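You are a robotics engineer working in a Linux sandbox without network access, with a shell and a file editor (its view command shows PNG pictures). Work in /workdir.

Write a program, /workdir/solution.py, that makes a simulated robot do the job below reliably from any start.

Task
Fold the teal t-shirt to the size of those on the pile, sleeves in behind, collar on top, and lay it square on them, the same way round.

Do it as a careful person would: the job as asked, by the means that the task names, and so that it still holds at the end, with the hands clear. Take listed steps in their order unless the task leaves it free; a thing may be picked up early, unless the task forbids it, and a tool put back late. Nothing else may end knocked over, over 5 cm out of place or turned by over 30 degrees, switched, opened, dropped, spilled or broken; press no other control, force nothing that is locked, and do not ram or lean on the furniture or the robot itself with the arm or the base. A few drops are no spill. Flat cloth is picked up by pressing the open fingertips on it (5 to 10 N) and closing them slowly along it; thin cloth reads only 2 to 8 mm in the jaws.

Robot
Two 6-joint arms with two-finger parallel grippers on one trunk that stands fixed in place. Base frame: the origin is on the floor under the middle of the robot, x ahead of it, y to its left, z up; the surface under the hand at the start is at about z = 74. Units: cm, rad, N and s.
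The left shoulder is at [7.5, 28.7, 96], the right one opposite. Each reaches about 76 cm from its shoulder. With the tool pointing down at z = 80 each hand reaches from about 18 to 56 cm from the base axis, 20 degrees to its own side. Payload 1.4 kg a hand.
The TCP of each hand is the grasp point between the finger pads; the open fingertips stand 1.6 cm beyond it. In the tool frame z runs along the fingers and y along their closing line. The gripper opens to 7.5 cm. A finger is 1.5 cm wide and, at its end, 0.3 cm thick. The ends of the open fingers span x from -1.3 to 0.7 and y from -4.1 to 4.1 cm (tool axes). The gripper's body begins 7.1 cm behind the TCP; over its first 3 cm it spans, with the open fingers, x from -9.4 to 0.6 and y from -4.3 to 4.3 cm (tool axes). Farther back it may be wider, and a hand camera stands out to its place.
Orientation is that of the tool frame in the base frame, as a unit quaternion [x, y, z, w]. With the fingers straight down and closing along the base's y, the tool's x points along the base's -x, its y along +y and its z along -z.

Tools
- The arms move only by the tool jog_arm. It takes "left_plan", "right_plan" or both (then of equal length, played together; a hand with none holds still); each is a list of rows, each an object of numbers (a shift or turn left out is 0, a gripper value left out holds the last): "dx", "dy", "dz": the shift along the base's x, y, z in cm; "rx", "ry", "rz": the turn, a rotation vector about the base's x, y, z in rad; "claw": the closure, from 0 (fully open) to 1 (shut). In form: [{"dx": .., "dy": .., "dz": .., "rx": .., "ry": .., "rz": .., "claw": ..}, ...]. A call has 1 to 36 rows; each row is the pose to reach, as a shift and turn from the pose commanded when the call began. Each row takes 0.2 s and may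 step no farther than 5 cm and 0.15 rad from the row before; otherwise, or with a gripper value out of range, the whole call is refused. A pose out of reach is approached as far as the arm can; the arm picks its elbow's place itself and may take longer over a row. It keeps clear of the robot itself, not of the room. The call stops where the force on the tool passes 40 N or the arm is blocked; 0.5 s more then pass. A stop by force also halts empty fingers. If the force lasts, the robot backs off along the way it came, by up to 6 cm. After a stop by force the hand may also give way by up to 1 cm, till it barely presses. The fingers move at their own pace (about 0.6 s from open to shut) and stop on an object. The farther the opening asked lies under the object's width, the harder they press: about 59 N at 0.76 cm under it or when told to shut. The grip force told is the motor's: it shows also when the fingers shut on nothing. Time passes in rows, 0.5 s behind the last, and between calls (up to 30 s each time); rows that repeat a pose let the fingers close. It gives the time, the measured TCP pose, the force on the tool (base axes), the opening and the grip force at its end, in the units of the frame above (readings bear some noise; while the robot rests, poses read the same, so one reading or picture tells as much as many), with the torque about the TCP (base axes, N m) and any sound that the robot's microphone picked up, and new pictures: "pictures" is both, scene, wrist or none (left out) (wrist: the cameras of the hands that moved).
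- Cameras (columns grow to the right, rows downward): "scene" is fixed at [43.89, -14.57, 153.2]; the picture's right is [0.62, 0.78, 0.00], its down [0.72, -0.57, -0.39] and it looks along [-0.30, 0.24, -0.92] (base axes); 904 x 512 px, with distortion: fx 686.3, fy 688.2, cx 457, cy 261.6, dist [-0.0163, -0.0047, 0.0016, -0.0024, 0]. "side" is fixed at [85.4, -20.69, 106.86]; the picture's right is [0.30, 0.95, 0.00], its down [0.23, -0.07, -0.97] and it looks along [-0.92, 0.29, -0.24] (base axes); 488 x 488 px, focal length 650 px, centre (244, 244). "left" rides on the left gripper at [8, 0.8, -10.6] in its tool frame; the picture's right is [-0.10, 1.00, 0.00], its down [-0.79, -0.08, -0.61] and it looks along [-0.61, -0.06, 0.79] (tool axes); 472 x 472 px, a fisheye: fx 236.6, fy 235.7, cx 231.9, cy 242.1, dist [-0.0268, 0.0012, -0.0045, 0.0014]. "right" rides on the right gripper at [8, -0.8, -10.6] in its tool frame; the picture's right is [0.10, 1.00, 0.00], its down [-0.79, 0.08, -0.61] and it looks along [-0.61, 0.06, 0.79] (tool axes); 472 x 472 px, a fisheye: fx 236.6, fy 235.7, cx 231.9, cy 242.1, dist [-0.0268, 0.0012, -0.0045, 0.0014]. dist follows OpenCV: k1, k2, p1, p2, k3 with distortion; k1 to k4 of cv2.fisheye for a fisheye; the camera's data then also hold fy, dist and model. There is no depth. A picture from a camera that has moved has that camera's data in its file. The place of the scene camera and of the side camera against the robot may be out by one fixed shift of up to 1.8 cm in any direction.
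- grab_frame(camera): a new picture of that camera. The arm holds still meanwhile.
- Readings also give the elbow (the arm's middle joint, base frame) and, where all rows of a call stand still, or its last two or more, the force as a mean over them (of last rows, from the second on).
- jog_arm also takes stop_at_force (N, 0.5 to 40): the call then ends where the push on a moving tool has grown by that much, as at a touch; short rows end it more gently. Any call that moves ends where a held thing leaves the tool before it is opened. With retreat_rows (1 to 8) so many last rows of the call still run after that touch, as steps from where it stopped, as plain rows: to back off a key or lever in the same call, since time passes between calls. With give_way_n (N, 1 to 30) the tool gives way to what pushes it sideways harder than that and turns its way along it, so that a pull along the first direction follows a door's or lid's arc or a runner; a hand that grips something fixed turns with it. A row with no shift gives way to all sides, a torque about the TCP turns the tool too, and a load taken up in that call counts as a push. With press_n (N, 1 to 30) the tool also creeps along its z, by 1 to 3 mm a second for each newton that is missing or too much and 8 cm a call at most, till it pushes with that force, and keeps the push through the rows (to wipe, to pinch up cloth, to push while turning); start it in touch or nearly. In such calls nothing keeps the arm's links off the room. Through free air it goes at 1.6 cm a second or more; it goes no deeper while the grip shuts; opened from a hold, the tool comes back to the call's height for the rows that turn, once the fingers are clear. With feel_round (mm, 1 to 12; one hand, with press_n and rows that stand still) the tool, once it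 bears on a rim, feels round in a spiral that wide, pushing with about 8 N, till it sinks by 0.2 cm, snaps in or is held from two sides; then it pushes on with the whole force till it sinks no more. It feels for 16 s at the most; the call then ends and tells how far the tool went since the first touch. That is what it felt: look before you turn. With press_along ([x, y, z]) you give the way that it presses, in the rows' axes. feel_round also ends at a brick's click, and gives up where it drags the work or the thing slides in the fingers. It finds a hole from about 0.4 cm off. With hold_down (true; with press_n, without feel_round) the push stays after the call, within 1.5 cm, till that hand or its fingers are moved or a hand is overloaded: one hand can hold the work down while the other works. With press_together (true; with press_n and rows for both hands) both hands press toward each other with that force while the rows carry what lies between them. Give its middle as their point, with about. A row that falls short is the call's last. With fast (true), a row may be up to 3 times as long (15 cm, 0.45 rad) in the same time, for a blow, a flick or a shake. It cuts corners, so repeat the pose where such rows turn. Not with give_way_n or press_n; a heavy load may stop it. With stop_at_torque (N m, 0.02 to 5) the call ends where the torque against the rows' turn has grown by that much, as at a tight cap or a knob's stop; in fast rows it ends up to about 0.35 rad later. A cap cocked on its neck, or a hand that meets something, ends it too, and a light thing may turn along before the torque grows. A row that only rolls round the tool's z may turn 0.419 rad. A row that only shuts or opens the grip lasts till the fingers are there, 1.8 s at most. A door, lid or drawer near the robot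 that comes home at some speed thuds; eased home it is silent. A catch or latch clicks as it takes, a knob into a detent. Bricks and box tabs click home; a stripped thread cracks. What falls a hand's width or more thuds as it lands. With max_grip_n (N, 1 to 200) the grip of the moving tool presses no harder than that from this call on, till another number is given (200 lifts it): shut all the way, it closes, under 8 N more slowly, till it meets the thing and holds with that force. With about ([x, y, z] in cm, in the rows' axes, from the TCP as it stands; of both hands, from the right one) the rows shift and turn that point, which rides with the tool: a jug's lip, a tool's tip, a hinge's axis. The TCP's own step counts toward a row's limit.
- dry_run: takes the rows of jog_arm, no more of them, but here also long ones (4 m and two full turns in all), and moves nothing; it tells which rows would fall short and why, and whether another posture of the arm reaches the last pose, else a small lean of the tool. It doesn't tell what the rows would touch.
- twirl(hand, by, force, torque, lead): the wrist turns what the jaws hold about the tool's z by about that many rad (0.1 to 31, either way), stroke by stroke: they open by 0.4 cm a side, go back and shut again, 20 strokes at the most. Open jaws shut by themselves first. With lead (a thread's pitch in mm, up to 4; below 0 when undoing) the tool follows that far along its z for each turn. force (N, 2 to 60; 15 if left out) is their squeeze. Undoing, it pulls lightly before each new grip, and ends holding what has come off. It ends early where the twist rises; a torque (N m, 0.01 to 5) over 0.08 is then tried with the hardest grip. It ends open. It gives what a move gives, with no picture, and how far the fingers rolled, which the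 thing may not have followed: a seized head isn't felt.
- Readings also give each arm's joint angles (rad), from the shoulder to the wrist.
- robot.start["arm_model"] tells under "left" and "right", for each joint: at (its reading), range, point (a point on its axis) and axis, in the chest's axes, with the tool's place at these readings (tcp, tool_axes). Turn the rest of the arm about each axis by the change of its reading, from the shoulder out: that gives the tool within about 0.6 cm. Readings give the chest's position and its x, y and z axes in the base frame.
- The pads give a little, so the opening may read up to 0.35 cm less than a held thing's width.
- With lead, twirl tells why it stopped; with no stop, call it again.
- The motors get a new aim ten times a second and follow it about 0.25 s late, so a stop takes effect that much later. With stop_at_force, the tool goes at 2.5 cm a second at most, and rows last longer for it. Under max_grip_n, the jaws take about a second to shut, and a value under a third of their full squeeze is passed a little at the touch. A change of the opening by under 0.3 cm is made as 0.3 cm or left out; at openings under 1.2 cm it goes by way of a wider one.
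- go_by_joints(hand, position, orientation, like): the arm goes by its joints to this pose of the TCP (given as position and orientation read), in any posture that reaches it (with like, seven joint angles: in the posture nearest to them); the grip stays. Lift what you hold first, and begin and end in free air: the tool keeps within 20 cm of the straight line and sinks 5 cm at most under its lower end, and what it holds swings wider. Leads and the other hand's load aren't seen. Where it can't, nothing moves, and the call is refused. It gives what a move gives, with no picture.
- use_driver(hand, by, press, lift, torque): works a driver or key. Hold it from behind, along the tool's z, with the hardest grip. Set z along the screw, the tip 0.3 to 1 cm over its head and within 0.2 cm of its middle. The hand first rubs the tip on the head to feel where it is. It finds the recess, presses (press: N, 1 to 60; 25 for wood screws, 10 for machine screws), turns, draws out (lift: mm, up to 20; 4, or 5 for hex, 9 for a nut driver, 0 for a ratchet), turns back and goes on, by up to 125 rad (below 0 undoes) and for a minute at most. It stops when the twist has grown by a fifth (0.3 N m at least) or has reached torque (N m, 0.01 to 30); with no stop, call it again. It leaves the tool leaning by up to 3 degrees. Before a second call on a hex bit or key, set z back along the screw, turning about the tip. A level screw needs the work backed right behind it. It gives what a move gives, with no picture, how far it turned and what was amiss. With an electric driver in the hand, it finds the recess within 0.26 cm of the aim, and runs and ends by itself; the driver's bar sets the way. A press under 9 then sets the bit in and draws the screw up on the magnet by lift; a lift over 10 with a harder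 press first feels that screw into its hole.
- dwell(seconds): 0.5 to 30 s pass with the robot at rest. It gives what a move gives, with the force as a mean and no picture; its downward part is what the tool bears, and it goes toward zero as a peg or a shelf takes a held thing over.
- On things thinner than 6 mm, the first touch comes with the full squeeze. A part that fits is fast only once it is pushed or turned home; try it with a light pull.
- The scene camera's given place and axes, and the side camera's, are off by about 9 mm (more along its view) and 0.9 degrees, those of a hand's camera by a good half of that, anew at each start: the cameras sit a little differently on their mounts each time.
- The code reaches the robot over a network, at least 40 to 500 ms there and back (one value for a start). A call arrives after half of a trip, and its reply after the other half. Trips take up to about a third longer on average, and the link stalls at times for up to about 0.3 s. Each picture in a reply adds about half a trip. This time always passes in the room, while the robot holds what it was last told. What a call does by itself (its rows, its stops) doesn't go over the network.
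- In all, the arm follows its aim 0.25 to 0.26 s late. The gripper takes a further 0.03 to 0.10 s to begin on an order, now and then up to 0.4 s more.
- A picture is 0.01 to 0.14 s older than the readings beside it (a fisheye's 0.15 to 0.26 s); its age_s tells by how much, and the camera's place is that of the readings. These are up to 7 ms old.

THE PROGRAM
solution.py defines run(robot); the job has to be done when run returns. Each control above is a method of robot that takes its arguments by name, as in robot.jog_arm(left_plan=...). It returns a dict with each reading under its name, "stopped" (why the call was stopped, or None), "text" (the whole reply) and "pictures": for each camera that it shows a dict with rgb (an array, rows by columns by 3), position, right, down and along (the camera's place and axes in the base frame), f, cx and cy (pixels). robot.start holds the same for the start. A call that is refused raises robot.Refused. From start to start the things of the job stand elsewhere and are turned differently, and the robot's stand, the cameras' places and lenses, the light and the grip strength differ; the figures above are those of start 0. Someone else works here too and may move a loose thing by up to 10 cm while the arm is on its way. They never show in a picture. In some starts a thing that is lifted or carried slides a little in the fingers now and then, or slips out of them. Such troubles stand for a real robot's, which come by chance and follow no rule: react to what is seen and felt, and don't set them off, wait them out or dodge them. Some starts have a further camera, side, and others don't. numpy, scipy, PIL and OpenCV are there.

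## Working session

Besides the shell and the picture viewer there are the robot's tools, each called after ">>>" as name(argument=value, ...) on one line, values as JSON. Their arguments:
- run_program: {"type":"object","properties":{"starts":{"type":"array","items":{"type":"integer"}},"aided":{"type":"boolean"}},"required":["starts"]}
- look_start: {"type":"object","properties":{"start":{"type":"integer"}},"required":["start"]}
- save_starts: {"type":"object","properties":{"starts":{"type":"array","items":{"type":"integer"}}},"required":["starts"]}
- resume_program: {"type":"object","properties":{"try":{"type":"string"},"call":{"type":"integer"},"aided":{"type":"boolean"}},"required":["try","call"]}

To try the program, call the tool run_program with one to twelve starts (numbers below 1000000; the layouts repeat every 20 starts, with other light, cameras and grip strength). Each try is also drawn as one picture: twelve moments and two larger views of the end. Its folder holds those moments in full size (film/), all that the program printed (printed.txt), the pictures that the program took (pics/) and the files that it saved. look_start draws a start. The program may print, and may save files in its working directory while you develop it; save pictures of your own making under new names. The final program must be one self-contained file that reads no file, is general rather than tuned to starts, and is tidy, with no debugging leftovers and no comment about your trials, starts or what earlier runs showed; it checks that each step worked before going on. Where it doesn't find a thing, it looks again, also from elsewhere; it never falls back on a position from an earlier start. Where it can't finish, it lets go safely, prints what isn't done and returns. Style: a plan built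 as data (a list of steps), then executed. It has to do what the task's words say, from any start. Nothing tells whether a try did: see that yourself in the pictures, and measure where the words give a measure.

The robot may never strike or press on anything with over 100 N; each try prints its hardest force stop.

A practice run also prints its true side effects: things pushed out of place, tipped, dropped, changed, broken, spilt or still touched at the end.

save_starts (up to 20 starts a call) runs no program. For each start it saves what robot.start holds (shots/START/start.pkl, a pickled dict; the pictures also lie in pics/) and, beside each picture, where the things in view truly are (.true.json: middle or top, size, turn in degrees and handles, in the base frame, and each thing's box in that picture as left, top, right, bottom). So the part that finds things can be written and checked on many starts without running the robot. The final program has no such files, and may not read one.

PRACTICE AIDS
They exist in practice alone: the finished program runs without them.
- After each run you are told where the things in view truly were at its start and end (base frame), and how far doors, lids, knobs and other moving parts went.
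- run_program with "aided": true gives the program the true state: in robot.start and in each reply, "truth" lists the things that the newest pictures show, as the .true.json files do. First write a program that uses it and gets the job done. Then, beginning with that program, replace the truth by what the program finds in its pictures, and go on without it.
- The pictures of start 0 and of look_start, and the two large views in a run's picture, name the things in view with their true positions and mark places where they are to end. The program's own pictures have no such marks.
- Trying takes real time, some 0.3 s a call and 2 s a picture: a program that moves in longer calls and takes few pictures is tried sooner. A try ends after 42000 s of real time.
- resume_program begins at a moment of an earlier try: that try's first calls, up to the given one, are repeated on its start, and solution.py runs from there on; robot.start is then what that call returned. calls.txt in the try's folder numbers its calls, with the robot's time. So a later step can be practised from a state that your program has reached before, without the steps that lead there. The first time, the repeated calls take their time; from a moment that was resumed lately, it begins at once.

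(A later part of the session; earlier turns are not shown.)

```bash
cd /workdir; sed -n 331,601p src/e_job.py
```

```text
    def fold_far_side(self):
        """Fold in the far hem corner and the far sleeve, or the one of them that is still out."""
        frame, local = self.shirt_frame()
        hem = corner(local[local[:, 0] > local[:, 0].max() - 12], 1, 1) - [2.0, 0.6]
        cuff = corner(local[local[:, 0] < 24], -0.2, 1) + [1.0, -1.0]
        cuff[1] -= np.clip(frame.point(*cuff)[0] + 3.5 - self.room[1], 0, 6)
        note("flat", frame=frame, hem=hem, cuff=cuff)
        paths = {}
        for name, (s, t), yaw, last in (("left", hem, -180, -180), ("right", cuff, -18, 0)):
            span = max(t - 1.5 - FAR_FOLD[name], 3.5)
            if t > self.size[1] + 1.5:
                grip = self.hands[name].upright(at(frame.point(s, t), TABLE + 0.2), frame.angle + yaw, 4.5)
                end = Goal(at(frame.point(s, t - 2 * span - 0.2), TABLE + 2.2),
                           pointing(frame.angle + last, 25, frame.angle - 90), 0.0)
                paths[name] = brushed([grip] + arch(grip, end, 0.8 * span), toward(frame.angle + 90))
        require(paths, "there is no corner to fold the far side by")
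        self.handle(paths, TABLE + 0.5, [(8, 3)])

    def check_strip(self):
        self.look_at_shirt(TABLE + 0.8, FOLDED_VIEWS)
        s, t = self.shirt_frame()[1].T
        note("strip", length=s.max(), widths=[t[np.abs(s - place) < 2].max(initial=0) for place in (7, 15, 23, 31, 39)])
        require(38 < s.max() < 48, "the shirt is rucked up")
        require(t.max() < self.size[1] + 3, "the far side sticks out")

    def fold_in_half(self):
        """Take both shoulders, draw the shirt to the middle of the table and fold the chest over onto the hem."""
        frame, local = self.shirt_frame()
        s, t = local.T
        require(s.max() > 38, "the shirt does not lie at its full length")
        spots = {name: corner(local[s < 8], -0.6, side) + [0.6, -0.8 * side] for name, side in SIDES.items()}
        first = np.mean([spot[0] for spot in spots.values()])
        hem = np.median(s[(s > s.max() - 4) & (t > 2) & (t < 16)])
        drag = np.clip(frame.point(hem, 9)[1] - 8, 8, 22)
        land = hem - drag - first
        width = np.percentile(t[s > hem - 5], 90)
        self.hem = Frame(frame.point(hem - drag, width / 2), frame.angle), width
        note("half", width=width, frame=frame, spots=spots, hem=hem, drag=drag, land=land)
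        stages = [(first - 0.5, 5, 0, 0), (first - drag + 6, 15, 0, 0)]
        stages += [(land - short, z, over, last) for short, z, over, last in OVER]

        def plan(outward, *hands):
            paths = {}
            for name, (yaw, lean) in zip(HANDS, hands):
                arm, (s, t), yaw = self.hands[name], spots[name], yaw + frame.angle - 90
                path = [arm.upright(at(frame.point(s, t), TABLE + 0.3), yaw, 3.6, lean)]
                for along, z, over, last in stages:
                    beyond, away = LAND[name]
                    place = frame.point(along + (1 - 2 * over) * (s - first) + over * beyond,
                                        t + (1 - last) * (outward + 0.5) + last * (away - 0.5))
                    path.append(crossed(arm, at(place, TABLE + z), yaw, more=last * LAND_LEAN[name]))
                paths[name] = brushed(path, toward(frame.angle), 3.0)
            return paths

        choices = [(outward, *hands) for outward in (0, 2, 4) for hands in (((-70, 20), (72, 24)), ((-85, 28), (80, 20)))]
        self.handle(self.first_possible(plan, choices), TABLE + 0.8, [(2, 3), (3, 3), (2, 3)], self.follow_hem)

    def follow_hem(self):
        """Look how far the hem has drifted sideways while it was drawn along. Gives the shoulders' shift for that."""
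        hem, width = self.hem
        shirt = find_shirt(*self.hands.view("left").from_above(TABLE + 0.5), self.room[1])
        s, t = hem.local(shirt.edge if shirt else np.zeros((0, 2))).T
        drifts = t[(s > -6.5) & (s < -2.5) & (np.abs(t + width / 2) < 3.5)] + width / 2
        drift = np.median(drifts) if len(drifts) > 7 else 0.0
        self.hem = Frame(hem.point(0, drift), hem.angle), width
        note("drift", drift=drift, count=len(drifts), end=s.max(initial=-99), hem=self.hem[0])
        return at(FOLLOW * (drift - DRIFT) * hem.axes()[1], 0)

    def check_halved(self):
        self.look_at_shirt(TABLE + 1.5, FOLDED_VIEWS)
        _, length, width = self.shirt.box(90)
        note("halved", length=length, width=width)
        require(17 < length < 28 and width < 26 and len(self.shirt.print) > 40, "the chest does not lie on the hem")

    def smooth_collar(self):
        """Where the collar has stayed folded back, stroke it forward."""
        frame, short = self.collar_end()
        if len(short) > 1:
            t = np.clip(short.mean(), -3.5, 3.5)
            path = [self.hands["right"].upright(at(frame.point(s, t), TABLE + z), frame.angle - 10, 7.0, 35)
                    for s, z in ((0, 11), (0.5, 4.5), (2, 3), (9, 3), (15, 2.7), (18, 3), (18.5, 12))]
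            for leg in (path[:3], path[3:4], path[4:]):
                self.hands.move({"right": leg}, step=2.5)
            self.check_halved()

    def check_collar(self):
        require(len(self.collar_end()[1]) <= 1, "the collar is folded back")

    def unhandiness(self, pile):
        """By how many cm a pile with this frame lies too far, too near or too close to the shirt to lay it there."""
        length, width = self.size
        nearest = min(pile.point(s * length / 2, t * width / 2)[0] for s in (-1, 1) for t in (-1, 1))
        front, back = (np.linalg.norm(pile.point(s, 2 - width / 2) - self.hands["left"].points[0, :2])
                       for s in (length / 2 - 2, -length / 2))
        gap = (-pile.local(self.shirt.points[::4])[:, 1]).min() - width / 2
        return np.maximum([front - 64, back - 59, max(26, self.room[0] + 1) - nearest, 2 - gap], 0) @ [1, 0.5, 0.7, 2]

    def bring_pile_near(self):
        """The left hand cannot reach across to most places of the pile: slide the pile toward it."""
        self.slide_pile(self.unhandiness)

    def check_pile_near(self):
        require(self.unhandiness(self.pile) < 6, "the pile is out of the left hand's reach")

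    def carry_over(self):
        """Pinch all layers below both shoulders, lift the folded shirt and draw it onto the pile."""
        box, length, _ = self.shirt.box(90)
        local, whole, spots, openings = box.local(self.shirt.points), max(length, 21), {}, {}
        hem, hem_width = self.hem
        for name, side in SIDES.items():
            s = 25.25 - 0.35 * whole - length / 2 - HOLD[name][0]
            edge = np.median(local[(np.abs(local[:, 0] - s + 1) < 1.5) & (side * local[:, 1] > 5), 1])
            beyond = side * hem.local(box.point(s, edge))[1] - hem_width / 2
            inside = np.clip(HOLD[name][1] + beyond, 2.2, 4.4)
            spots[name], openings[name] = np.array([s, edge - side * inside]), min(2 * inside + 1.4, OPEN)
        s = np.mean([spot[0] for spot in spots.values()])
        hang = s + length / 2
        start = Frame(box.point(s, 0), box.angle)
        angle = self.pile.angle
        place = Frame(self.pile.point(hang - whole / 2 + AHEAD, ASIDE + 0.03 * (angle - 14)), angle + TWIST * (angle - 14) - 2)
        note("carry", openings=openings, box=box, length=length, width=_, spots=spots, pile=self.pile)

        def stages(back):
            """The hands' middle, their height, the share of the turn to the pile's way, how far the shirt hangs."""
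            lifted, hung = start.point(-0.6 * hang, 0), place.point(-back - hang, 0)
            return [(start.point(-0.5, 0), TABLE + 6, 0, 0), (start.point(-0.3 * hang, 0), TABLE + 0.75 * hang, 0, 0.3),
                    (lifted, TABLE + hang + 3, 0.1, 0.6),
                    *((lifted + part * (hung - lifted), PILE_TOP + hang + 3.2, turn, 1)
                      for part, turn in ((0.3, 0.45), (0.65, 0.85), (1, 1))),
                    *((place.origin + part * (hung - place.origin), PILE_TOP + high * hang, 1, hangs)
                      for part, high, hangs in LANDING), (place.origin, PILE_TOP + RELEASE, 1, 0)]

        def plan(inward, sooner, heading, pitch, *hands):
            back = min(BACK, place.origin[0] - hang - NEAREST_HUNG) - sooner
            paths, pitch = {}, min(pitch, np.interp(place.origin[0], *CAMERA_CLEAR))
            for (name, side), (yaw, lean) in zip(SIDES.items(), hands):
                arm, (ahead, t) = self.hands[name], spots[name] - [s, -inward * (name == "left")]
                path = [arm.upright(at(start.point(ahead, t), TABLE + 0.6), start.angle + yaw, openings[name], lean)]
                roll = turn_matrix(np.radians(ROLL[name]) * side * at(start.axes()[0], 0))
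                path[0] = path[0]._replace(tool=roll @ path[0].tool)
                for middle, z, turn, hangs in stages(back):
                    frame = Frame(middle, start.angle + turn * (place.angle - start.angle))
                    tip = at(frame.point(ahead * (1 - hangs), t - side * GATHERED), z + ahead * hangs)
                    if turn < 1:
                        goal = crossed(arm, tip, frame.angle + yaw, turn ** 2)
                    elif name == "left":
                        goal = arm.leaning(tip, frame.angle + yaw, 38, 70, heading + (-65 - heading) * hangs)
                    else:
                        goal = arm.leaning(tip, frame.angle + yaw, pitch * (1 - 0.75 * hangs), 70, frame.angle)
                    path.append(goal._replace(force=at(side * TENSION * frame.axes()[1], 0)))
                paths[name] = path + [goal.moved(at(np.array([on, side * out]) @ place.axes(), z), opening=SLIP_OPEN)
                                      for on, out, z in SLIP_OUT]
            return paths

        self.handle(self.first_possible(plan, CARRY_WAYS), TABLE + 1.5, [(3, 3)] * 4)

    def look_on_pile(self):
        """Look at the shirt on the pile, which it hides, and keep in mind how the pile lies under it."""
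        self.look_at_shirt(PILE_TOP + 0.9, [above(self.pile)] + PILE_VIEWS)
        box = self.shirt.box(self.pile.angle)[0]
        if np.linalg.norm(box.origin - self.pile.origin) < 15:
            self.beneath = Frame(box.local(self.pile.origin), self.pile.angle - box.angle)
        note("placed", beneath=self.beneath, overhang=self.overhang(), ways=[way for _, _, way in self.shoulders()])

    def overhang(self):
        """By how much the shirt reaches beyond the pile's back and left edges, and its front and right ones."""
        low, high = np.percentile(self.pile.local(self.shirt.points), [4, 96], axis=0)
        return np.array([-low, high]) - self.size / 2

    def check_on_pile(self):
        self.look_on_pile()
        if not self.beneath:
            self.check_halved()
            self.look_at_pile()
            raise Trouble("the shirt still lies on the table")

    def shoulders(self):
        """For each side, the corner of the shoulder in the pile's frame, and its way out to the pile's corner."""
        local = self.pile.local(self.shirt.points)
        corners = {side: corner(local, 1, 0.7 * side) for side in SIDES.values()}
        return [(side, point, np.clip(self.size / 2 - SHOULDER - point * [1, side], 0, 3.5) * [1, side])
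                for side, point in corners.items()]

    def square_shoulders(self):
        """Draw a shoulder that falls short of the pile's corner out to it."""
        for _ in SIDES:
            side, point, way = max(self.shoulders(), key=lambda shoulder: np.linalg.norm(shoulder[2]))
            if np.linalg.norm(way) > SQUARE_OVER:
                note("shoulder", side=side, point=point, way=way)
                shift = at(0.8 * way @ self.pile.axes(), 0)
                tip = at(self.pile.point(*point - [1.6, 1.6 * side]), PILE_TOP + 0.4)
                grip = self.hands["right"].upright(tip, self.pile.angle, 4.0)
                self.hands.move({"right": [grip.moved(6 * UP)]}, step=4.5)
                self.pinch({"right": grip})
                self.hands.move({"right": [grip.moved(way, opening=0.0)
                                           for way in (2 * UP, shift + 2 * UP, shift + 0.6 * UP)]}, step=1)
                self.let_go({"right": [grip.moved(shift + 7 * UP)]})
                self.look_on_pile()

    def check_squared(self):
        overhang = self.overhang()
        require(np.abs(overhang).max() < TOLERANCE, "the shirt's edges are off the pile's", PastMending)
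        require(np.abs(overhang.sum(0)).max() < TOLERANCE, "the shirt has not the pile's size", PastMending)

    def displacement(self, pile):
        """By how many cm a pile with this frame is out of its place, 10 degrees counting as 1."""
        return np.linalg.norm(pile.origin - self.home.origin) + abs(pile.angle - self.home.angle) / 10

    def put_pile_back(self):
        if self.home:
            self.slide_pile(self.displacement)

    def check_pile_back(self):
        self.home and note("back", off=self.pile.local(self.home.origin), turn=self.home.angle - self.pile.angle)
        require(not self.home or np.linalg.norm(self.pile.origin - self.home.origin) < 4.5
                and abs(self.pile.angle - self.home.angle) < 25, "the pile is not back in its place")


# ------------------------------------------------------------------ the plan

class Step(NamedTuple):
    what: str
    do: Callable
    check: Callable
    anyway: bool = False    # done also after an earlier step has failed


PLAN = [
    Step("find the shirt and the pile", Job.find_things, Job.check_found),
    Step("lay the shirt out, its near side folded in", Job.lay_out, Job.check_laid_out),
    Step("fold the far side in", Job.fold_far_side, Job.check_strip),
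    Step("fold the shirt in half", Job.fold_in_half, Job.check_halved),
    Step("smooth the collar", Job.smooth_collar, Job.check_collar),
    Step("slide the pile into reach of both hands", Job.bring_pile_near, Job.check_pile_near),
    Step("lay the shirt square on the pile", Job.carry_over, Job.check_on_pile),
    Step("square the shoulders", Job.square_shoulders, Job.check_squared),
    Step("slide the pile back to its place", Job.put_pile_back, Job.check_pile_back, anyway=True),
]


def fault_in(action, job):
    """Do it. If it goes wrong, free the hands and give the reason."""
    try:
        action(job)
    except (Trouble, ValueError, IndexError, cv2.error) as trouble:
        note("trouble", text=traceback.format_exc()[-700:])
        job.clear_hands()
        return trouble if isinstance(trouble, Trouble) else Trouble("the shirt's outline cannot be made out")
    return None


def attempt(step, job):
    """Do the step till its check passes, three times at most. Gives what is then still amiss, or None."""
    for _ in range(3):
        mishap = fault_in(step.do, job)
        if mishap:
            print(f"While trying to {step.what}: {mishap}.")
        fault = fault_in(step.check, job)
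        if not fault or isinstance(fault, PastMending):
            break
    return fault


def run(robot):
    job, undone = Job(robot), []
    for step in PLAN:
        fault = attempt(step, job) if step.anyway or not undone else "an earlier step failed"
        if fault:
            undone.append(f"Not done: {step.what} ({fault}).")
    print("\n".join(undone) or "The shirt lies folded on the pile.")
```

```bash
cd /workdir; cat src/b_view.py src/d_shape.py; cat dev/harness.py dev/variants.py
```

```text
# ------------------------------------------------------------------ cameras

MAP_ORIGIN = np.array([8.0, -66.0])     # the table as a picture from above:
MAP_SIZE = (300, 460)                   # columns run along x, rows along y
MAP_SCALE = 4.0                         # pixels per cm
MAP_XY = MAP_ORIGIN + np.stack(np.meshgrid(*map(np.arange, MAP_SIZE)), -1) / MAP_SCALE


def tealness(rgb):
    """About 3.5 on the teal shirt and -1 on the table; a colour cast shifts both alike."""
    red, green, blue = np.moveaxis(rgb.astype(np.float32), -1, 0)
    return np.where(blue < 1.35 * green + 5, (green - red) / (green + red + 30) / 0.085, 0)


def teal(colours, seen):
    """Which pixels of a map show the teal shirt."""
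    value = tealness(colours) * seen
    return value > max(1, np.percentile(np.r_[value[value > 1], 0], 85) - 3)


def yellowness(rgb):
    """Over 1 on the top shirt of the pile, but not on its print."""
    red, green, blue = np.moveaxis(rgb.astype(np.float32), -1, 0)
    return np.where((red > 0.9 * green) & (green > 0.64 * red), (green - blue) / (green + blue + 40) / 0.22, 0)


class View:
    """A picture of a hand's fisheye camera, with the tool's pose as it was read."""

    def __init__(self, picture, tcp, tool, opening):
        self.rgb = np.asarray(picture["rgb"])
        self.focal = np.array([picture["f"], picture.get("fy", picture["f"])])
        self.centre = np.array([picture["cx"], picture["cy"]])
        self.dist = np.asarray(picture["dist"], float)
        self.axes = np.array([picture[name] for name in ("right", "down", "along")], float)
        self.place = np.array(picture["position"], float)
        self.tcp, self.tool, self.opening = tcp, tool, opening
        self.edges, self.lengths = self.room_edges()

    def stretch(self, angle):
        return 1 + sum(k * angle ** (2 * i + 2) for i, k in enumerate(self.dist[:4]))

    def pixels(self, points):
        local = (points - self.place) @ self.axes.T
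        radius = np.hypot(local[..., 0], local[..., 1]) + 1e-9
        angle = np.minimum(np.arctan2(radius, local[..., 2]), 1.4)
        return self.centre + self.focal * local[..., :2] * (angle * self.stretch(angle) / radius)[..., None]

    def rays(self, pixels):
        flat = (pixels - self.centre) / self.focal
        radius = np.linalg.norm(flat, axis=-1, keepdims=True) + 1e-9
        angle = radius
        for _ in range(5):
            angle = radius / self.stretch(angle)
        return np.concatenate([flat / radius * np.sin(angle), np.cos(angle)], -1) @ self.axes

    def clear(self, rays, margin=0.35):
        """Which rays lie in the picture's circle and pass by the hand's own gripper."""
        local, eye = rays @ self.tool, (self.place - self.tcp) @ self.tool
        reach = eye[0] / np.maximum(-local[..., 0], 1e-3)
        side, depth = np.abs(eye[1] + reach * local[..., 1]), eye[2] + reach * local[..., 2]
        shut = (OPEN - self.opening) / 2
        outer = np.interp(depth, [-9.0, -8.8, -6.5, -4.8, -0.5, 2.3], [1.8, 4.2, 6.6, 6.6, 4.9, 4.2])
        inner = np.interp(depth, [-5.9, -5.7, 0.0, 2.3], [-9.0, 2.5, 3.4, 3.9])
        hidden = ((depth < 2.3 + margin) & (side > inner - shut - margin)
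                  & (side < outer - shut * (depth > -6.5) + margin))
        return ~hidden & (rays @ self.axes[2] > np.cos(1.06))

    def fingertip(self, guess):
        """The pixel of the dark finger's point near a guessed pixel."""
        column, row = np.round(guess).astype(int)
        patch = cv2.GaussianBlur(self.rgb[row - 26:row + 40, column - 26:column + 27, 1], (0, 0), 0.6)
        patch = cv2.resize(patch, None, fx=3, fy=3, interpolation=cv2.INTER_CUBIC).astype(float)
        dark, light = np.percentile(patch[-30:], 15), np.percentile(patch[:90], 30)
        count, labels = cv2.connectedComponents((patch <= dark + 0.4 * abs(light - dark)).astype(np.uint8))
        rows, columns = np.nonzero(labels == 1 + np.bincount(labels[-1], minlength=count)[1:].argmax())
        point = [columns[rows < rows.min() + 6].mean(), rows.min()]
        return np.array([column - 26, row - 26]) + (np.array(point) - 1) / 3

    def mount(self):
        """The camera's place in the tool frame, from where it sees the open fingertips; or None."""
        half = self.opening / 2 + 0.15
        tips = self.tcp + np.array([[0.65, -half, TIP], [0.65, half, TIP]]) @ self.tool.T
        rays = self.rays(np.array([self.fingertip(guess) for guess in self.pixels(tips)]))
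        across = [np.eye(3) - np.outer(ray, ray) for ray in rays]
        place = np.linalg.solve(across[0] + across[1], across[0] @ tips[0] + across[1] @ tips[1])
        if np.linalg.norm(across[0] @ (tips[0] - place)) > 0.09 or np.linalg.norm(place - self.place) > 2.2:
            return None
        return (place - self.tcp) @ self.tool

    def room_edges(self):
        """Rays to both ends of the straight edges that belong to neither gripper nor shirts."""
        grey = cv2.GaussianBlur(cv2.cvtColor(self.rgb, cv2.COLOR_RGB2GRAY).astype(np.float32), (0, 0), 0.9)
        found = cv2.createLineSegmentDetector(cv2.LSD_REFINE_STD, 1.0).detect(np.uint8(np.sqrt(grey * 255)))[0]
        ends = np.zeros((0, 2, 2)) if found is None else found.reshape(-1, 2, 2).astype(float)
        length = np.linalg.norm(ends[:, 0] - ends[:, 1], axis=1)
        middle = ends.mean(1)
        cloth = cv2.dilate(np.uint8(tealness(cv2.blur(self.rgb, (5, 5))) > 2), np.ones((15, 15)))
        column, row = np.clip(middle.astype(int), 0, np.array(grey.shape[::-1]) - 1).T
        keep = (length > 9) & self.clear(self.rays(middle), 1.2) & (cloth[row, column] == 0)
        return self.rays(ends[keep]), length[keep]

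    def tilt(self, guess, spread):
        """The turn (a rotation vector) that makes the room's edges run along the base's axes.

        It is sought within about `spread` degrees of the guess. Also gives how well it is known.
        """
        normals = np.cross(self.edges[:, 0], self.edges[:, 1])
        normals /= np.linalg.norm(normals, axis=1, keepdims=True)
        middles = self.edges.sum(1) / np.linalg.norm(self.edges.sum(1), axis=1, keepdims=True)
        lever = np.sqrt(np.maximum(1 - middles ** 2, 0.05))
        noise = (np.radians(0.25) + 0.25 / self.lengths)[:, None]
        prior = np.radians(spread) ** -2

        steps = np.radians(spread) * np.linspace(-2.1, 2.1, 13)
        trials = np.stack(np.meshgrid(steps, steps, steps), -1).reshape(-1, 3)
        miss = np.abs(normals @ Rotation.from_rotvec(guess + trials).as_matrix().transpose(0, 2, 1)) / lever
        votes = np.exp(-(miss.min(2) / (noise[:, 0] + np.radians(0.8))) ** 2) @ self.lengths
        turn = guess + trials[np.argmax((votes + 1) * (1 - 0.02 * prior * (trials ** 2).sum(1)))]

        for slack in np.radians([1.0, 0.7, 0.5, 0.3, 0.15, 0, 0, 0]):
            turned = normals @ turn_matrix(turn).T
            miss = turned / lever
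            weight = (noise + slack) ** -2 / (1 + (miss / (1.5 * (noise + slack))) ** 2) ** 2
            weight *= np.abs(miss) == np.abs(miss).min(1, keepdims=True)
            hessian, slope = prior * np.eye(3), prior * (turn - guess)
            for axis in range(3):
                rate = np.cross(turned, np.eye(3)[axis]) / lever[:, [axis]]
                hessian += (rate * weight[:, [axis]]).T @ rate
                slope += rate.T @ (weight[:, axis] * miss[:, axis])
            turn = turn - np.linalg.solve(hessian, slope)
        return turn, np.sqrt(np.diag(np.linalg.inv(hessian)))

    def put_right(self, shift, turn, mount):
        """Shift and turn the tool's pose as read, and set the camera on its true mount."""
        self.tcp = self.tcp + shift
        self.tool, self.axes = turn_matrix(turn) @ self.tool, self.axes @ turn_matrix(turn).T
        self.place = self.tcp + self.tool @ mount

    def from_above(self, height):
        """The map's colours as if all lay at this height, and which of its pixels are in sight."""
        points = np.dstack([MAP_XY, np.full(MAP_XY.shape[:2], height)])
        pixels = self.pixels(points).astype(np.float32)
        rays = (points - self.place) / np.linalg.norm(points - self.place, axis=-1, keepdims=True)
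        inside = (pixels > 1).all(-1) & (pixels < np.array(self.rgb.shape[1::-1]) - 2).all(-1)
        colours = cv2.remap(self.rgb, pixels[..., 0], pixels[..., 1], cv2.INTER_LINEAR)
        return colours, inside & self.clear(rays)


# ------------------------------------------------------------------ shapes

class Frame(NamedTuple):
    """Flat coordinates on a garment: s runs along the angle, t to the right of it."""
    origin: np.ndarray
    angle: float

    def axes(self):
        return np.array([toward(self.angle), toward(self.angle - 90)])

    def point(self, s, t):
        return self.origin + np.array([s, t]) @ self.axes()

    def local(self, points):
        return (points - self.origin) @ self.axes().T


class Outline:
    """A patch on the map."""

    def __init__(self, contour, mask, seen):
        self.mask = cv2.drawContours(np.zeros(seen.shape, np.uint8), [contour], 0, 1, -1) > 0
        holes = cv2.findContours(np.uint8(self.mask & (mask == 0)), cv2.RETR_EXTERNAL, cv2.CHAIN_APPROX_NONE)[0]
        hole = max(holes, key=cv2.contourArea, default=np.zeros((0, 1, 2), np.int32))
        self.print = MAP_ORIGIN + hole[:, 0] / MAP_SCALE
        self.points = MAP_ORIGIN + contour[:, 0] / MAP_SCALE
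        self.area = self.mask.sum() / MAP_SCALE ** 2
        self.centre = MAP_XY[self.mask].mean(0)
        cut_off = cv2.dilate(np.uint8(~seen), np.ones((5, 5)), borderValue=1)[contour[:, 0, 1], contour[:, 0, 0]] > 0
        self.hidden = cut_off.mean()
        self.edge = self.points[~cut_off]

    @classmethod
    def all_of(cls, mask, seen):
        """The patches of the mask, the largest first."""
        mask = cv2.morphologyEx(np.uint8(mask & seen), cv2.MORPH_OPEN, np.ones((3, 3)))
        contours = cv2.findContours(mask, cv2.RETR_EXTERNAL, cv2.CHAIN_APPROX_NONE)[0]
        return [cls(contour, mask, seen) for contour in sorted(contours, key=cv2.contourArea, reverse=True)
                if cv2.contourArea(contour) > 20 * MAP_SCALE ** 2]

    def hull_sides(self):
        """The straight sides of the convex hull, as pairs of ends, anticlockwise."""
        hull = cv2.approxPolyDP(cv2.convexHull(np.float32(self.points)), 0.45, True)[:, 0].astype(float)
        return list(zip(hull, np.roll(hull, -1, 0)))

    def box(self, angle):
        """The rectangle of the outline, turned about by the angle: its middle as a frame, its length and width."""
        best = None
        for trial in angle + np.arange(-44, 45, 1.0):
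            local = Frame(self.centre, trial).local(self.points)
            low, high = np.percentile(local, [4, 96], axis=0)
            misfit = np.minimum(np.abs(np.c_[local - low, local - high]).min(1), 1.5).mean()
            if best is None or misfit < best[0]:
                best = misfit, Frame(Frame(self.centre, trial).point(*(low + high) / 2), trial), *(high - low)
        return best[1:]


def corner(local, s, t):
    """The point that lies farthest in the direction (s, t)."""
    return local[np.argmax(local @ [s, t])]


def fit_line(points, angle):
    """A frame along the line through most of the points, pointing about along the angle."""
    dx, dy, x, y = cv2.fitLine(np.float32(points), cv2.DIST_HUBER, 0.2, 0.01, 0.01)[:, 0]
    return Frame(np.array([x, y], float), angle + (bearing([dx, dy]) - angle + 90) % 180 - 90)


def free_depth(colours, seen, shirt):
    """From which x to which x the table is clear in front of the robot."""
    colours = cv2.blur(colours, (3, 3)).astype(float) + 4
    tint, light = np.log(colours[..., 0] / colours[..., 2]), colours[..., 1]
    near = cv2.dilate(np.uint8(shirt.mask), np.ones((9, 9))) > 0
    ring = (cv2.dilate(np.uint8(shirt.mask), np.ones((33, 33))) > 0) & ~near & seen
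    bare = (np.abs(tint - np.median(tint[ring]) - 0.1) < 0.42) & (light > 0.3 * np.median(light[ring]))
    band = seen & (np.abs(MAP_XY[..., 1]) < 17)
    taken = ((~bare & ~near & band).sum(0) > 0.3 * band.sum(0)) | (band.sum(0) < 40)
    xs = MAP_XY[0, :, 0]
    return (xs[taken & (xs < shirt.centre[0])].max(initial=xs[0]),
            xs[taken & (xs > shirt.centre[0])].min(initial=xs[-1]))


def find_shirt(colours, seen, farthest):
    patches = Outline.all_of(teal(colours, seen) & (MAP_XY[..., 0] < farthest + 3.5), seen)
    return patches[0] if patches and patches[0].area > 150 else None


def find_pile(colours, seen):
    """The yellow patch that is a rectangle and bears a print."""
    for patch in Outline.all_of(yellowness(colours) > 1, seen):
        if 250 < patch.area < 500 and patch.area > 0.85 * np.prod(cv2.minAreaRect(np.float32(patch.points))[1]):
            if print_on(patch, colours) is not None:
                return patch
    return None


def print_on(patch, colours):
    """The middle of the round, orange print on a yellow patch, or None."""
    inner = cv2.erode(np.uint8(patch.mask), np.ones((13, 13))) > 0
    redness = cv2.GaussianBlur((colours[..., 0] + 1.0) / (colours[..., 1] + 1.0), (0, 0), 1.5)
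    for spot in Outline.all_of(redness > np.percentile(redness[inner], [40, 93]).mean(), inner):
        if spot.area > 0.8 * np.pi * cv2.minEnclosingCircle(np.float32(spot.points))[1] ** 2:
            return spot.centre
    return None


def slip_of(view, outline, spot, height):
    """By how much a hand above the spot is truly off from where it is taken to be, against the outline.

    Also gives the share of the edges near the spot that do not agree with the outline.
    """
    colours, seen = view.from_above(height)
    edge = np.concatenate([patch.edge for patch in Outline.all_of(teal(colours, seen), seen)] + [np.zeros((0, 2))])
    edge = edge[np.linalg.norm(edge - spot[:2], axis=1) < 16][::2]
    if len(edge) < 15:
        return np.zeros(3), 1.0
    known, rays = cKDTree(np.r_[outline.points, outline.print]), (edge - view.place[:2]) / (view.place[2] - spot[2])
    weights = np.exp(-(np.linalg.norm(edge - spot[:2], axis=1) / 12) ** 2)

    def gaps(slip):
        return known.query(edge + slip[:2] + rays * slip[2])[0]

    trials = [np.array([x, y, 0.0]) for x in range(-5, 6) for y in range(-5, 6)]
    guess = min(trials, key=lambda slip: np.minimum(gaps(slip), 1.5) @ weights + 0.2 * np.linalg.norm(slip))
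    slip = least_squares(lambda slip: np.r_[weights * gaps(slip), slip * [0.15, 0.15, 0.5]], guess + 0.05,
                         bounds=([-6, -6, -1.5], [6, 6, 1.5]), loss="soft_l1", f_scale=0.25).x
    return slip, float((gaps(slip) > 1.0) @ weights / weights.sum())


# ---- development harness
import os, pickle, time, traceback, sys
LOG = []
def _short(v):
    if isinstance(v, np.ndarray): return np.round(v, 2).tolist()
    if isinstance(v, (float, np.floating)): return round(float(v), 2)
    if isinstance(v, Goal): return _short(v.tip)
    if isinstance(v, dict): return {k: _short(x) for k, x in v.items()}
    if isinstance(v, (tuple, list)): return [_short(x) for x in v]
    return v
def _plain(v):
    if isinstance(v, dict): return {k: _plain(x) for k, x in v.items()}
    if isinstance(v, (tuple, list)): return [_plain(x) for x in v]
    return v
def _stack():
    f, names = sys._getframe(), []
    while f:
        if f.f_code.co_filename == _stack.__code__.co_filename and f.f_code.co_name[0] not in '_<' and f.f_code.co_name not in ('run', 'note', 'call', 'attempt', 'fault_in'): names.append(f.f_code.co_name)
        f = f.f_back
    return '/'.join(names[::-1])
def note(tag, **data):
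    LOG.append(dict(kind='note', tag=tag, where=_stack(), **_plain(data)))
    open('log.txt', 'a').write(f"  # {tag} {_short(data)}\n")
class Recorder:
    def __init__(s, robot): s.r, s.start, s.Refused, s.t0, s.n, s.truth = robot, robot.start, robot.Refused, time.time(), 0, None
    def __getattr__(s, name):
        def call(**kw):
            where = _stack()
            if name == 'jog_arm' and any(w in where for w in V.get('film', ())) and 'survey' not in where and 'pinch' not in where and 'aim_at' not in where: kw = dict(kw, pictures='both')
            rep = getattr(s.r, name)(**kw); s.n += 1; s.truth = rep.get('truth', s.truth)
            LOG.append(dict(kind=name, n=s.n, where=where, args=kw, reply=rep))
            o = f"{s.n} {name} {where} t={rep.get('time_s')} real={time.time()-s.t0:.0f} stop={rep.get('stopped')}"
            if name == 'jog_arm':
                for h in HANDS:
                    if h + '_plan' in kw: o += f" | {h[0]} n={len(kw[h+'_plan'])} p={rep[h+'_position']} F={rep[h+'_wrist_force']} w={rep[h+'_grip_width']} g={rep[h+'_grasp_force']}"
            open('log.txt', 'a').write(o + '\n')
            return rep
        return call
_move, _view, _run = Hands.move, Arm.view, run
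def _move2(self, paths, *a, **k):
    _move(self, paths, *a, **k)
    note('miss', **{h: self[h].truly(self[h].joints)[0] - self[h].goal.tip for h in paths})
def _view2(self, picture, strict=False):
    v = _view(self, picture, strict)
    if v is None: return v
    LOG.append(dict(kind='view', where=_stack(), name=self.name, errors=self.errors.copy(), data={k: x for k, x in v.__dict__.items() if k not in ('edges', 'lengths')}))
    return v
Hands.move, Arm.view = _move2, _view2
def run(robot):
    number = int(os.getcwd().split('start')[-1].split('_')[0])
    V.update(VARIANTS[(number // 20) % len(VARIANTS)])
    globals().update({k: v for k, v in V.items() if k.isupper()})
    note('variant', **V)
    try:
        _run(Recorder(robot))
    except Exception:
        print(traceback.format_exc().splitlines()[-1][-150:]); open('log.txt', 'a').write(traceback.format_exc())
    finally:
        pickle.dump(LOG, open('log.pkl', 'wb'))
V = dict(film=())
VARIANTS = [{}, dict(TENSION=2.0, GATHERED=0.9)]
```

```bash
cd /workdir; ls runs | tail -30; python dev/final.py view/g034.jpg 034 4; python dev/sq.py 034; cat dev/sq.py dev/final.py
```

```text
032_start5245
032_start5268
032_start5290
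032_start5314
032_start5336
032_start5357
033_start5367
033_start5387
033_start5408
033_start5436
033_start5446
033_start5461
033_start5485
033_start5517
033_start5522
033_start5549
033_start5572
033_start5599
034_start5607
034_start5627
034_start5643
034_start5660
034_start5682
034_start5704
034_start5729
034_start5750
034_start5771
034_start5793
034_start5814
034_start5838
5607 v0 | -3.0,-1.8 -1.2,-3.1  2.0, 1.4  3.1, 1.0 nk -3.7,-0.9 h5.1 []
5627 v1 | -1.3, 0.3 -0.9,-1.7  3.9, 1.8  2.2, 2.5 nk -0.6, 1.2 h5.8 []
5643 v0 | -2.0,-2.3 -0.5,-0.1  2.1, 2.3  1.7, 0.3 nk  0.2,-1.3 h4.2 | -0.4,-3.0 -1.7,-2.5  3.9, 0.9  0.1,-0.5 nk  1.0,-3.4 h5.5 [[2.8, -0.0], [3.0, -0.0]]
5660 v1 | -2.0,-1.7 -0.3,-0.6  1.5, 1.7  0.7, 1.0 nk  0.0,-0.5 h4.0 []
5682 v0 | -2.1,-1.8 -0.8,-0.2  1.9, 1.7  0.6, 1.3 nk -0.1,-1.2 h4.2 []
5704 v1 | -2.3,-1.1 -1.3, 0.1  0.7, 1.4  0.5, 1.7 nk -0.4,-0.1 h4.0 []
5729 v0 | -1.1,-2.1 -0.7,-0.0  2.7, 1.0  2.0, 0.4 nk  0.3,-0.9 h4.4 []
5750 v1 | -2.1,-1.3 -0.5, 0.0  1.6, 1.4  0.4, 1.7 nk -0.3,-0.1 h4.2 | -0.7,-1.5  0.0,-0.4  3.4, 1.6  0.7, 1.5 nk  0.7,-0.6 h4.8 [[2.3, -0.0]]
5771 v0 | -2.6,-0.2  0.2,-1.0  1.3, 1.4  2.0, 1.7 nk -0.3, 0.7 h4.3 []
5793 v1 | -1.1, 1.6  0.7,-1.1  2.3, 0.6  0.1, 1.9 nk -1.2, 4.0 h4.3 []
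5814 v0 | -2.0,-0.7  0.9,-2.3  1.8, 0.9 -0.0, 2.3 nk -0.9,-0.4 h4.0 []
5838 v1 | -2.3,-0.9 -0.1,-1.7  2.2, 0.6  0.6, 1.4 nk -0.3,-2.0 h4.4 []
exec(open('dev/load.py').read())
# sq.py RUN: on the pile before and after squaring (pairs), with true corner errors
run=sys.argv[1]; ims=[]; only=sys.argv[2:]
def errs(L,i):
    trs=[x['reply'].get('truth') for x in L[:i] if 'reply' in x]; t=next(thing(tr) for tr in trs[::-1] if thing(tr)); y=next(thing(tr,'yellow t') for tr in trs[::-1] if thing(tr,'yellow t'))
    F=Frame(np.array(y['centre'][:2]),y['yaw']+90); c=F.local(np.array(t['corners'])[:,:2]); S=((1,-1),(1,1),(-1,1),(-1,-1))
    e=np.array([corner(c,a,b) for a,b in S])-np.array(S)*[11.45,9.45]
    return t,F,' '.join('%4.1f,%4.1f'%tuple(p) for p in e)+' nk %4.1f,%4.1f h%.1f'%(*(F.local(np.array(t['neck'][:2]))-[11.45,0]),t['top_z']-78.2)
for d in sorted(glob.glob(f'runs/{run}_*'),key=lambda d:int(d.split('start')[-1])):
    if not os.path.exists(d+'/log.pkl'): continue
    L=load(d); n=int(d.split('start')[-1]); out=f'{n} v{(n//20)%2}'
    for w in ('check_on_pile','square_shoulders'):
        I=[i for i,e in enumerate(L) if e['kind']=='view' and w in e['where']]
        if not I: im=np.zeros((256,240,3),np.uint8); ims.append(im); continue
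        i=I[0] if w=='check_on_pile' else I[-1]; t,F,txt=errs(L,i); out+=' | '+txt
        c=np.round(F.origin); B=[c[0]-16,c[0]+16,c[1]-15,c[1]+15,8]; im=ortho(mkview(L[i]),79.0,B)
        line(im,B,[F.point(a*11.45,b*9.45) for a,b in((1,1),(1,-1),(-1,-1),(-1,1))]); line(im,B,t['corners'],(0,0,255))
        cv2.putText(im,str(n),(30,18),0,0.6,(255,0,0),2); ims.append(im)
    print(out,[np.round(e['way'],1).tolist() for e in L if e.get('tag')=='shoulder'])
sheet(ims,6,'view/f.jpg')
exec(open('dev/load.py').read())
# final.py out run cols where: first packet view of that step for each start, over the pile
out,run,cols=sys.argv[1],sys.argv[2],int(sys.argv[3]); ims=[]; which=int(sys.argv[4]) if len(sys.argv)>4 else 0
for d in sorted(glob.glob(f'runs/{run}_*'),key=lambda d:int(d.split('start')[-1])):
    if not os.path.exists(d+'/log.pkl'): continue
    L=load(d); I=[i for i,e in enumerate(L) if e['kind']=='view' and 'check_on_pile' in e['where']]
    if not I: continue
    i=I[which]; e=L[i]; trs=[x['reply'].get('truth') for x in L[:i] if 'reply' in x]; t=thing(trs[-1]); y=next(thing(tr,'yellow t') for tr in trs[::-1] if thing(tr,'yellow t'))
    c=np.round(y['centre'][:2]); B=[c[0]-19,c[0]+19,c[1]-17,c[1]+17,9]
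    im=ortho(mkview(e),79.2,B); F=Frame(np.array(y['centre'][:2]),y['yaw']+90)
    line(im,B,[F.point(a*11.45,b*9.45) for a,b in((1,1),(1,-1),(-1,-1),(-1,1))])
    txt=''
    if t:
        for p in t['own_corners']+[t['neck']]: dot(im,B,p,r=2)
        line(im,B,t['corners'],(0,0,255)); txt=f" top {t['top_z']}"
    cv2.putText(im,d.split('start')[-1]+txt,(30,18),0,0.6,(255,0,0),2); ims.append(im)
sheet(ims,cols,out)
```

```bash
cd /workdir; cat dev/ln.py; cat dev/load.py; cat dev/p15.py
```

```text
exec(open('dev/load.py').read())
# ln.py RUN: true lengths on the table and on the pile
def dims(t,ang):
    F=Frame(np.array(t['centre'][:2]),ang); c=F.local(np.array(t['corners'])[:,:2]); c=np.array([corner(c,a,b) for a,b in((1,-1),(1,1),(-1,1),(-1,-1))])
    F=Frame(c[2:].mean(0)@F.axes()+F.origin,ang-bearing((c[:2].mean(0)-c[2:].mean(0))))
    c=F.local(np.array(t['corners'])[:,:2]); c=np.array([corner(c,a,b) for a,b in((1,-1),(1,1),(-1,1),(-1,-1))])
    n=F.local(np.array(t['neck'][:2])); h=F.local(np.array(t['own_corners'])[:2,:2])
    return 'L %.1f R %.1f neck %.1f,%4.1f hem %.1f w %.1f/%.1f'%(c[0,0]-c[3,0],c[1,0]-c[2,0],*n,h[:,0].mean(),c[1,1]-c[0,1],c[2,1]-c[3,1])
for run in sys.argv[1:]:
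  for d in sorted(glob.glob(f'runs/{run}_*'),key=lambda d:int(d.split('start')[-1])):
    if not os.path.exists(d+'/log.pkl'): continue
    L=load(d); tr=lambda i: next(thing(x['reply'].get('truth')) for x in L[:i][::-1] if 'reply' in x and thing(x['reply'].get('truth')))
    K=[i for i,e in enumerate(L) if e.get('tag')=='carry']; P=[i for i,e in enumerate(L) if e.get('tag')=='placed']
    if not K or not P: continue
    n=int(d.split('start')[-1]); a,b=tr(K[0]),tr(P[0])
    print(n,'v%d'%((n//20)%12),'len %.1f'%L[K[0]]['length'],'| table',dims(a,90),'h %.1f'%(a['top_z']-74),'| pile',dims(b,L[K[0]]['pile'][1]),'h %.1f'%(b['top_z']-78.2))
import sys,pickle,glob,time,os,json
sys.path.insert(0,'dev')
exec(''.join(open(f).read() for f in sorted(glob.glob('src/[a-e]_*.py'))))
np.set_printoptions(precision=1,suppress=True,linewidth=200)
def ortho(v,z,B):
    import geo
    cam=dict(rgb=v.rgb,position=v.place,right=v.axes[0],down=v.axes[1],along=v.axes[2],f=v.focal[0],fy=v.focal[1],cx=v.centre[0],cy=v.centre[1],dist=v.dist,model='fisheye')
    im=geo.ortho(cam,*B,z=z); im=np.clip((im/255.)**0.8*255*1.1,0,255).astype(np.uint8)
    return geo.grid(im,*B,step=10)
def dot(im,B,p,c=(0,255,255),r=3): cv2.circle(im,(int((B[3]-p[1])*B[4]),int((B[1]-p[0])*B[4])),r,c,-1)
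def line(im,B,P,c=(255,0,0),closed=True): cv2.polylines(im,[np.int32([[(B[3]-p[1])*B[4],(B[1]-p[0])*B[4]] for p in P])],closed,c,1)
def sheet(ims,cols,out):
    ims=list(ims)
    while len(ims)%cols: ims.append(np.zeros_like(ims[0]))
    cv2.imwrite(out,np.vstack([np.hstack(ims[i:i+cols]) for i in range(0,len(ims),cols)]),[1,87])
def thing(truth,name='teal'):
    return next((t for t in truth or [] if name in t['name']),None)
import solution as _S
def load(d):
    return pickle.load(open(d+'/log.pkl','rb'))
def mkview(e):
    v=View.__new__(View); v.__dict__.update(e['data']); return v
exec(open('dev/load.py').read())
def dims(t,ang):
    F=Frame(np.array(t['centre'][:2]),ang); c=F.local(np.array(t['corners'])[:,:2]); c=np.array([corner(c,a,b) for a,b in((1,-1),(1,1),(-1,1),(-1,-1))])
    F=Frame(c[2:].mean(0)@F.axes()+F.origin,ang-bearing((c[:2].mean(0)-c[2:].mean(0))))
    c=F.local(np.array(t['corners'])[:,:2]); c=np.array([corner(c,a,b) for a,b in((1,-1),(1,1),(-1,1),(-1,-1))])
    n=F.local(np.array(t['neck'][:2])); h=F.local(np.array(t['own_corners'])[:2,:2])
    return np.array([c[0,0]-c[3,0],c[1,0]-c[2,0],n[0],h[:,0].mean(),F.local(np.array(t['centre'][:2]))[0]])
R=[]
for run in sys.argv[1:]:
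  for d in sorted(glob.glob(f'runs/{run}_*'),key=lambda d:int(d.split('start')[-1])):
    if not os.path.exists(d+'/log.pkl'): continue
    L=load(d); tr=lambda i: next(thing(x['reply'].get('truth')) for x in L[:i][::-1] if 'reply' in x and thing(x['reply'].get('truth')))
    K=[i for i,e in enumerate(L) if e.get('tag')=='carry']; P=[i for i,e in enumerate(L) if e['kind']=='view' and 'check_on_pile' in e['where']]; H=[e for e in L if e.get('tag')=='held' and 'carry' in e['where']]
    if not K or not P or not H: continue
    c=L[K[0]]; a,b=tr(K[0]),tr(P[0]); A,B=dims(a,90),dims(b,c['pile'][1])
    if B[3]<11.5 or b['top_z']<80: continue
    ch=next(e for e in L[K[0]:] if e.get('tag')=='chosen')['choice']; op=c.get('openings',dict(left=5,right=5))
    R.append([int(run),int(d[-4:]),c['length'],A[3],A[2]-A[3],a['top_z']-74,op['left'],op['right'],*(10*w for w in H[-1]['widths'].values()),c['pile'][0][0],c['pile'][1],(c['spots']['left'][0]+c['spots']['right'][0])/2+c['length']/2-A[3],c['spots']['right'][1]-c['spots']['left'][1],B[3]-A[3],(B[2]-B[3])-(A[2]-A[3]),B[:2].mean(),B[2],b['top_z']-78.2,B[4]-A[4]])
R=np.array(R); names='run n len hem flap h0 opL opR wL wR px ang pinch sep dHem dFlap side neck h dC'.split(); pickle.dump((R,names),open('/tmp/p15.pkl','wb'))
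print(names[2:])
for run in sorted(set(R[:,0])): print(int(run),(R[:,0]==run).sum(),R[R[:,0]==run][:,2:].mean(0))
np.set_printoptions(precision=2)
fn=names[2:14]; X=R[:,2:14]-R[:,2:14].mean(0)
for tgt in names[14:]:
    y=R[:,names.index(tgt)]; y=y-y.mean(); sel=[]
    for _ in range(3):
        best=min((np.linalg.lstsq(X[:,sel+[i]],y,rcond=None)[1][0],i) for i in range(len(fn)) if i not in sel); sel.append(best[1])
        co=np.linalg.lstsq(X[:,sel],y,rcond=None)[0]
    print(tgt,'sd %.2f -> %.2f'%(y.std(),np.sqrt(best[0]/len(y))),{fn[i]:round(float(v),3) for i,v in zip(sel,co)},{n:round(float(np.corrcoef(X[:,i],y)[0,1]),1) for i,n in enumerate(fn)})
```

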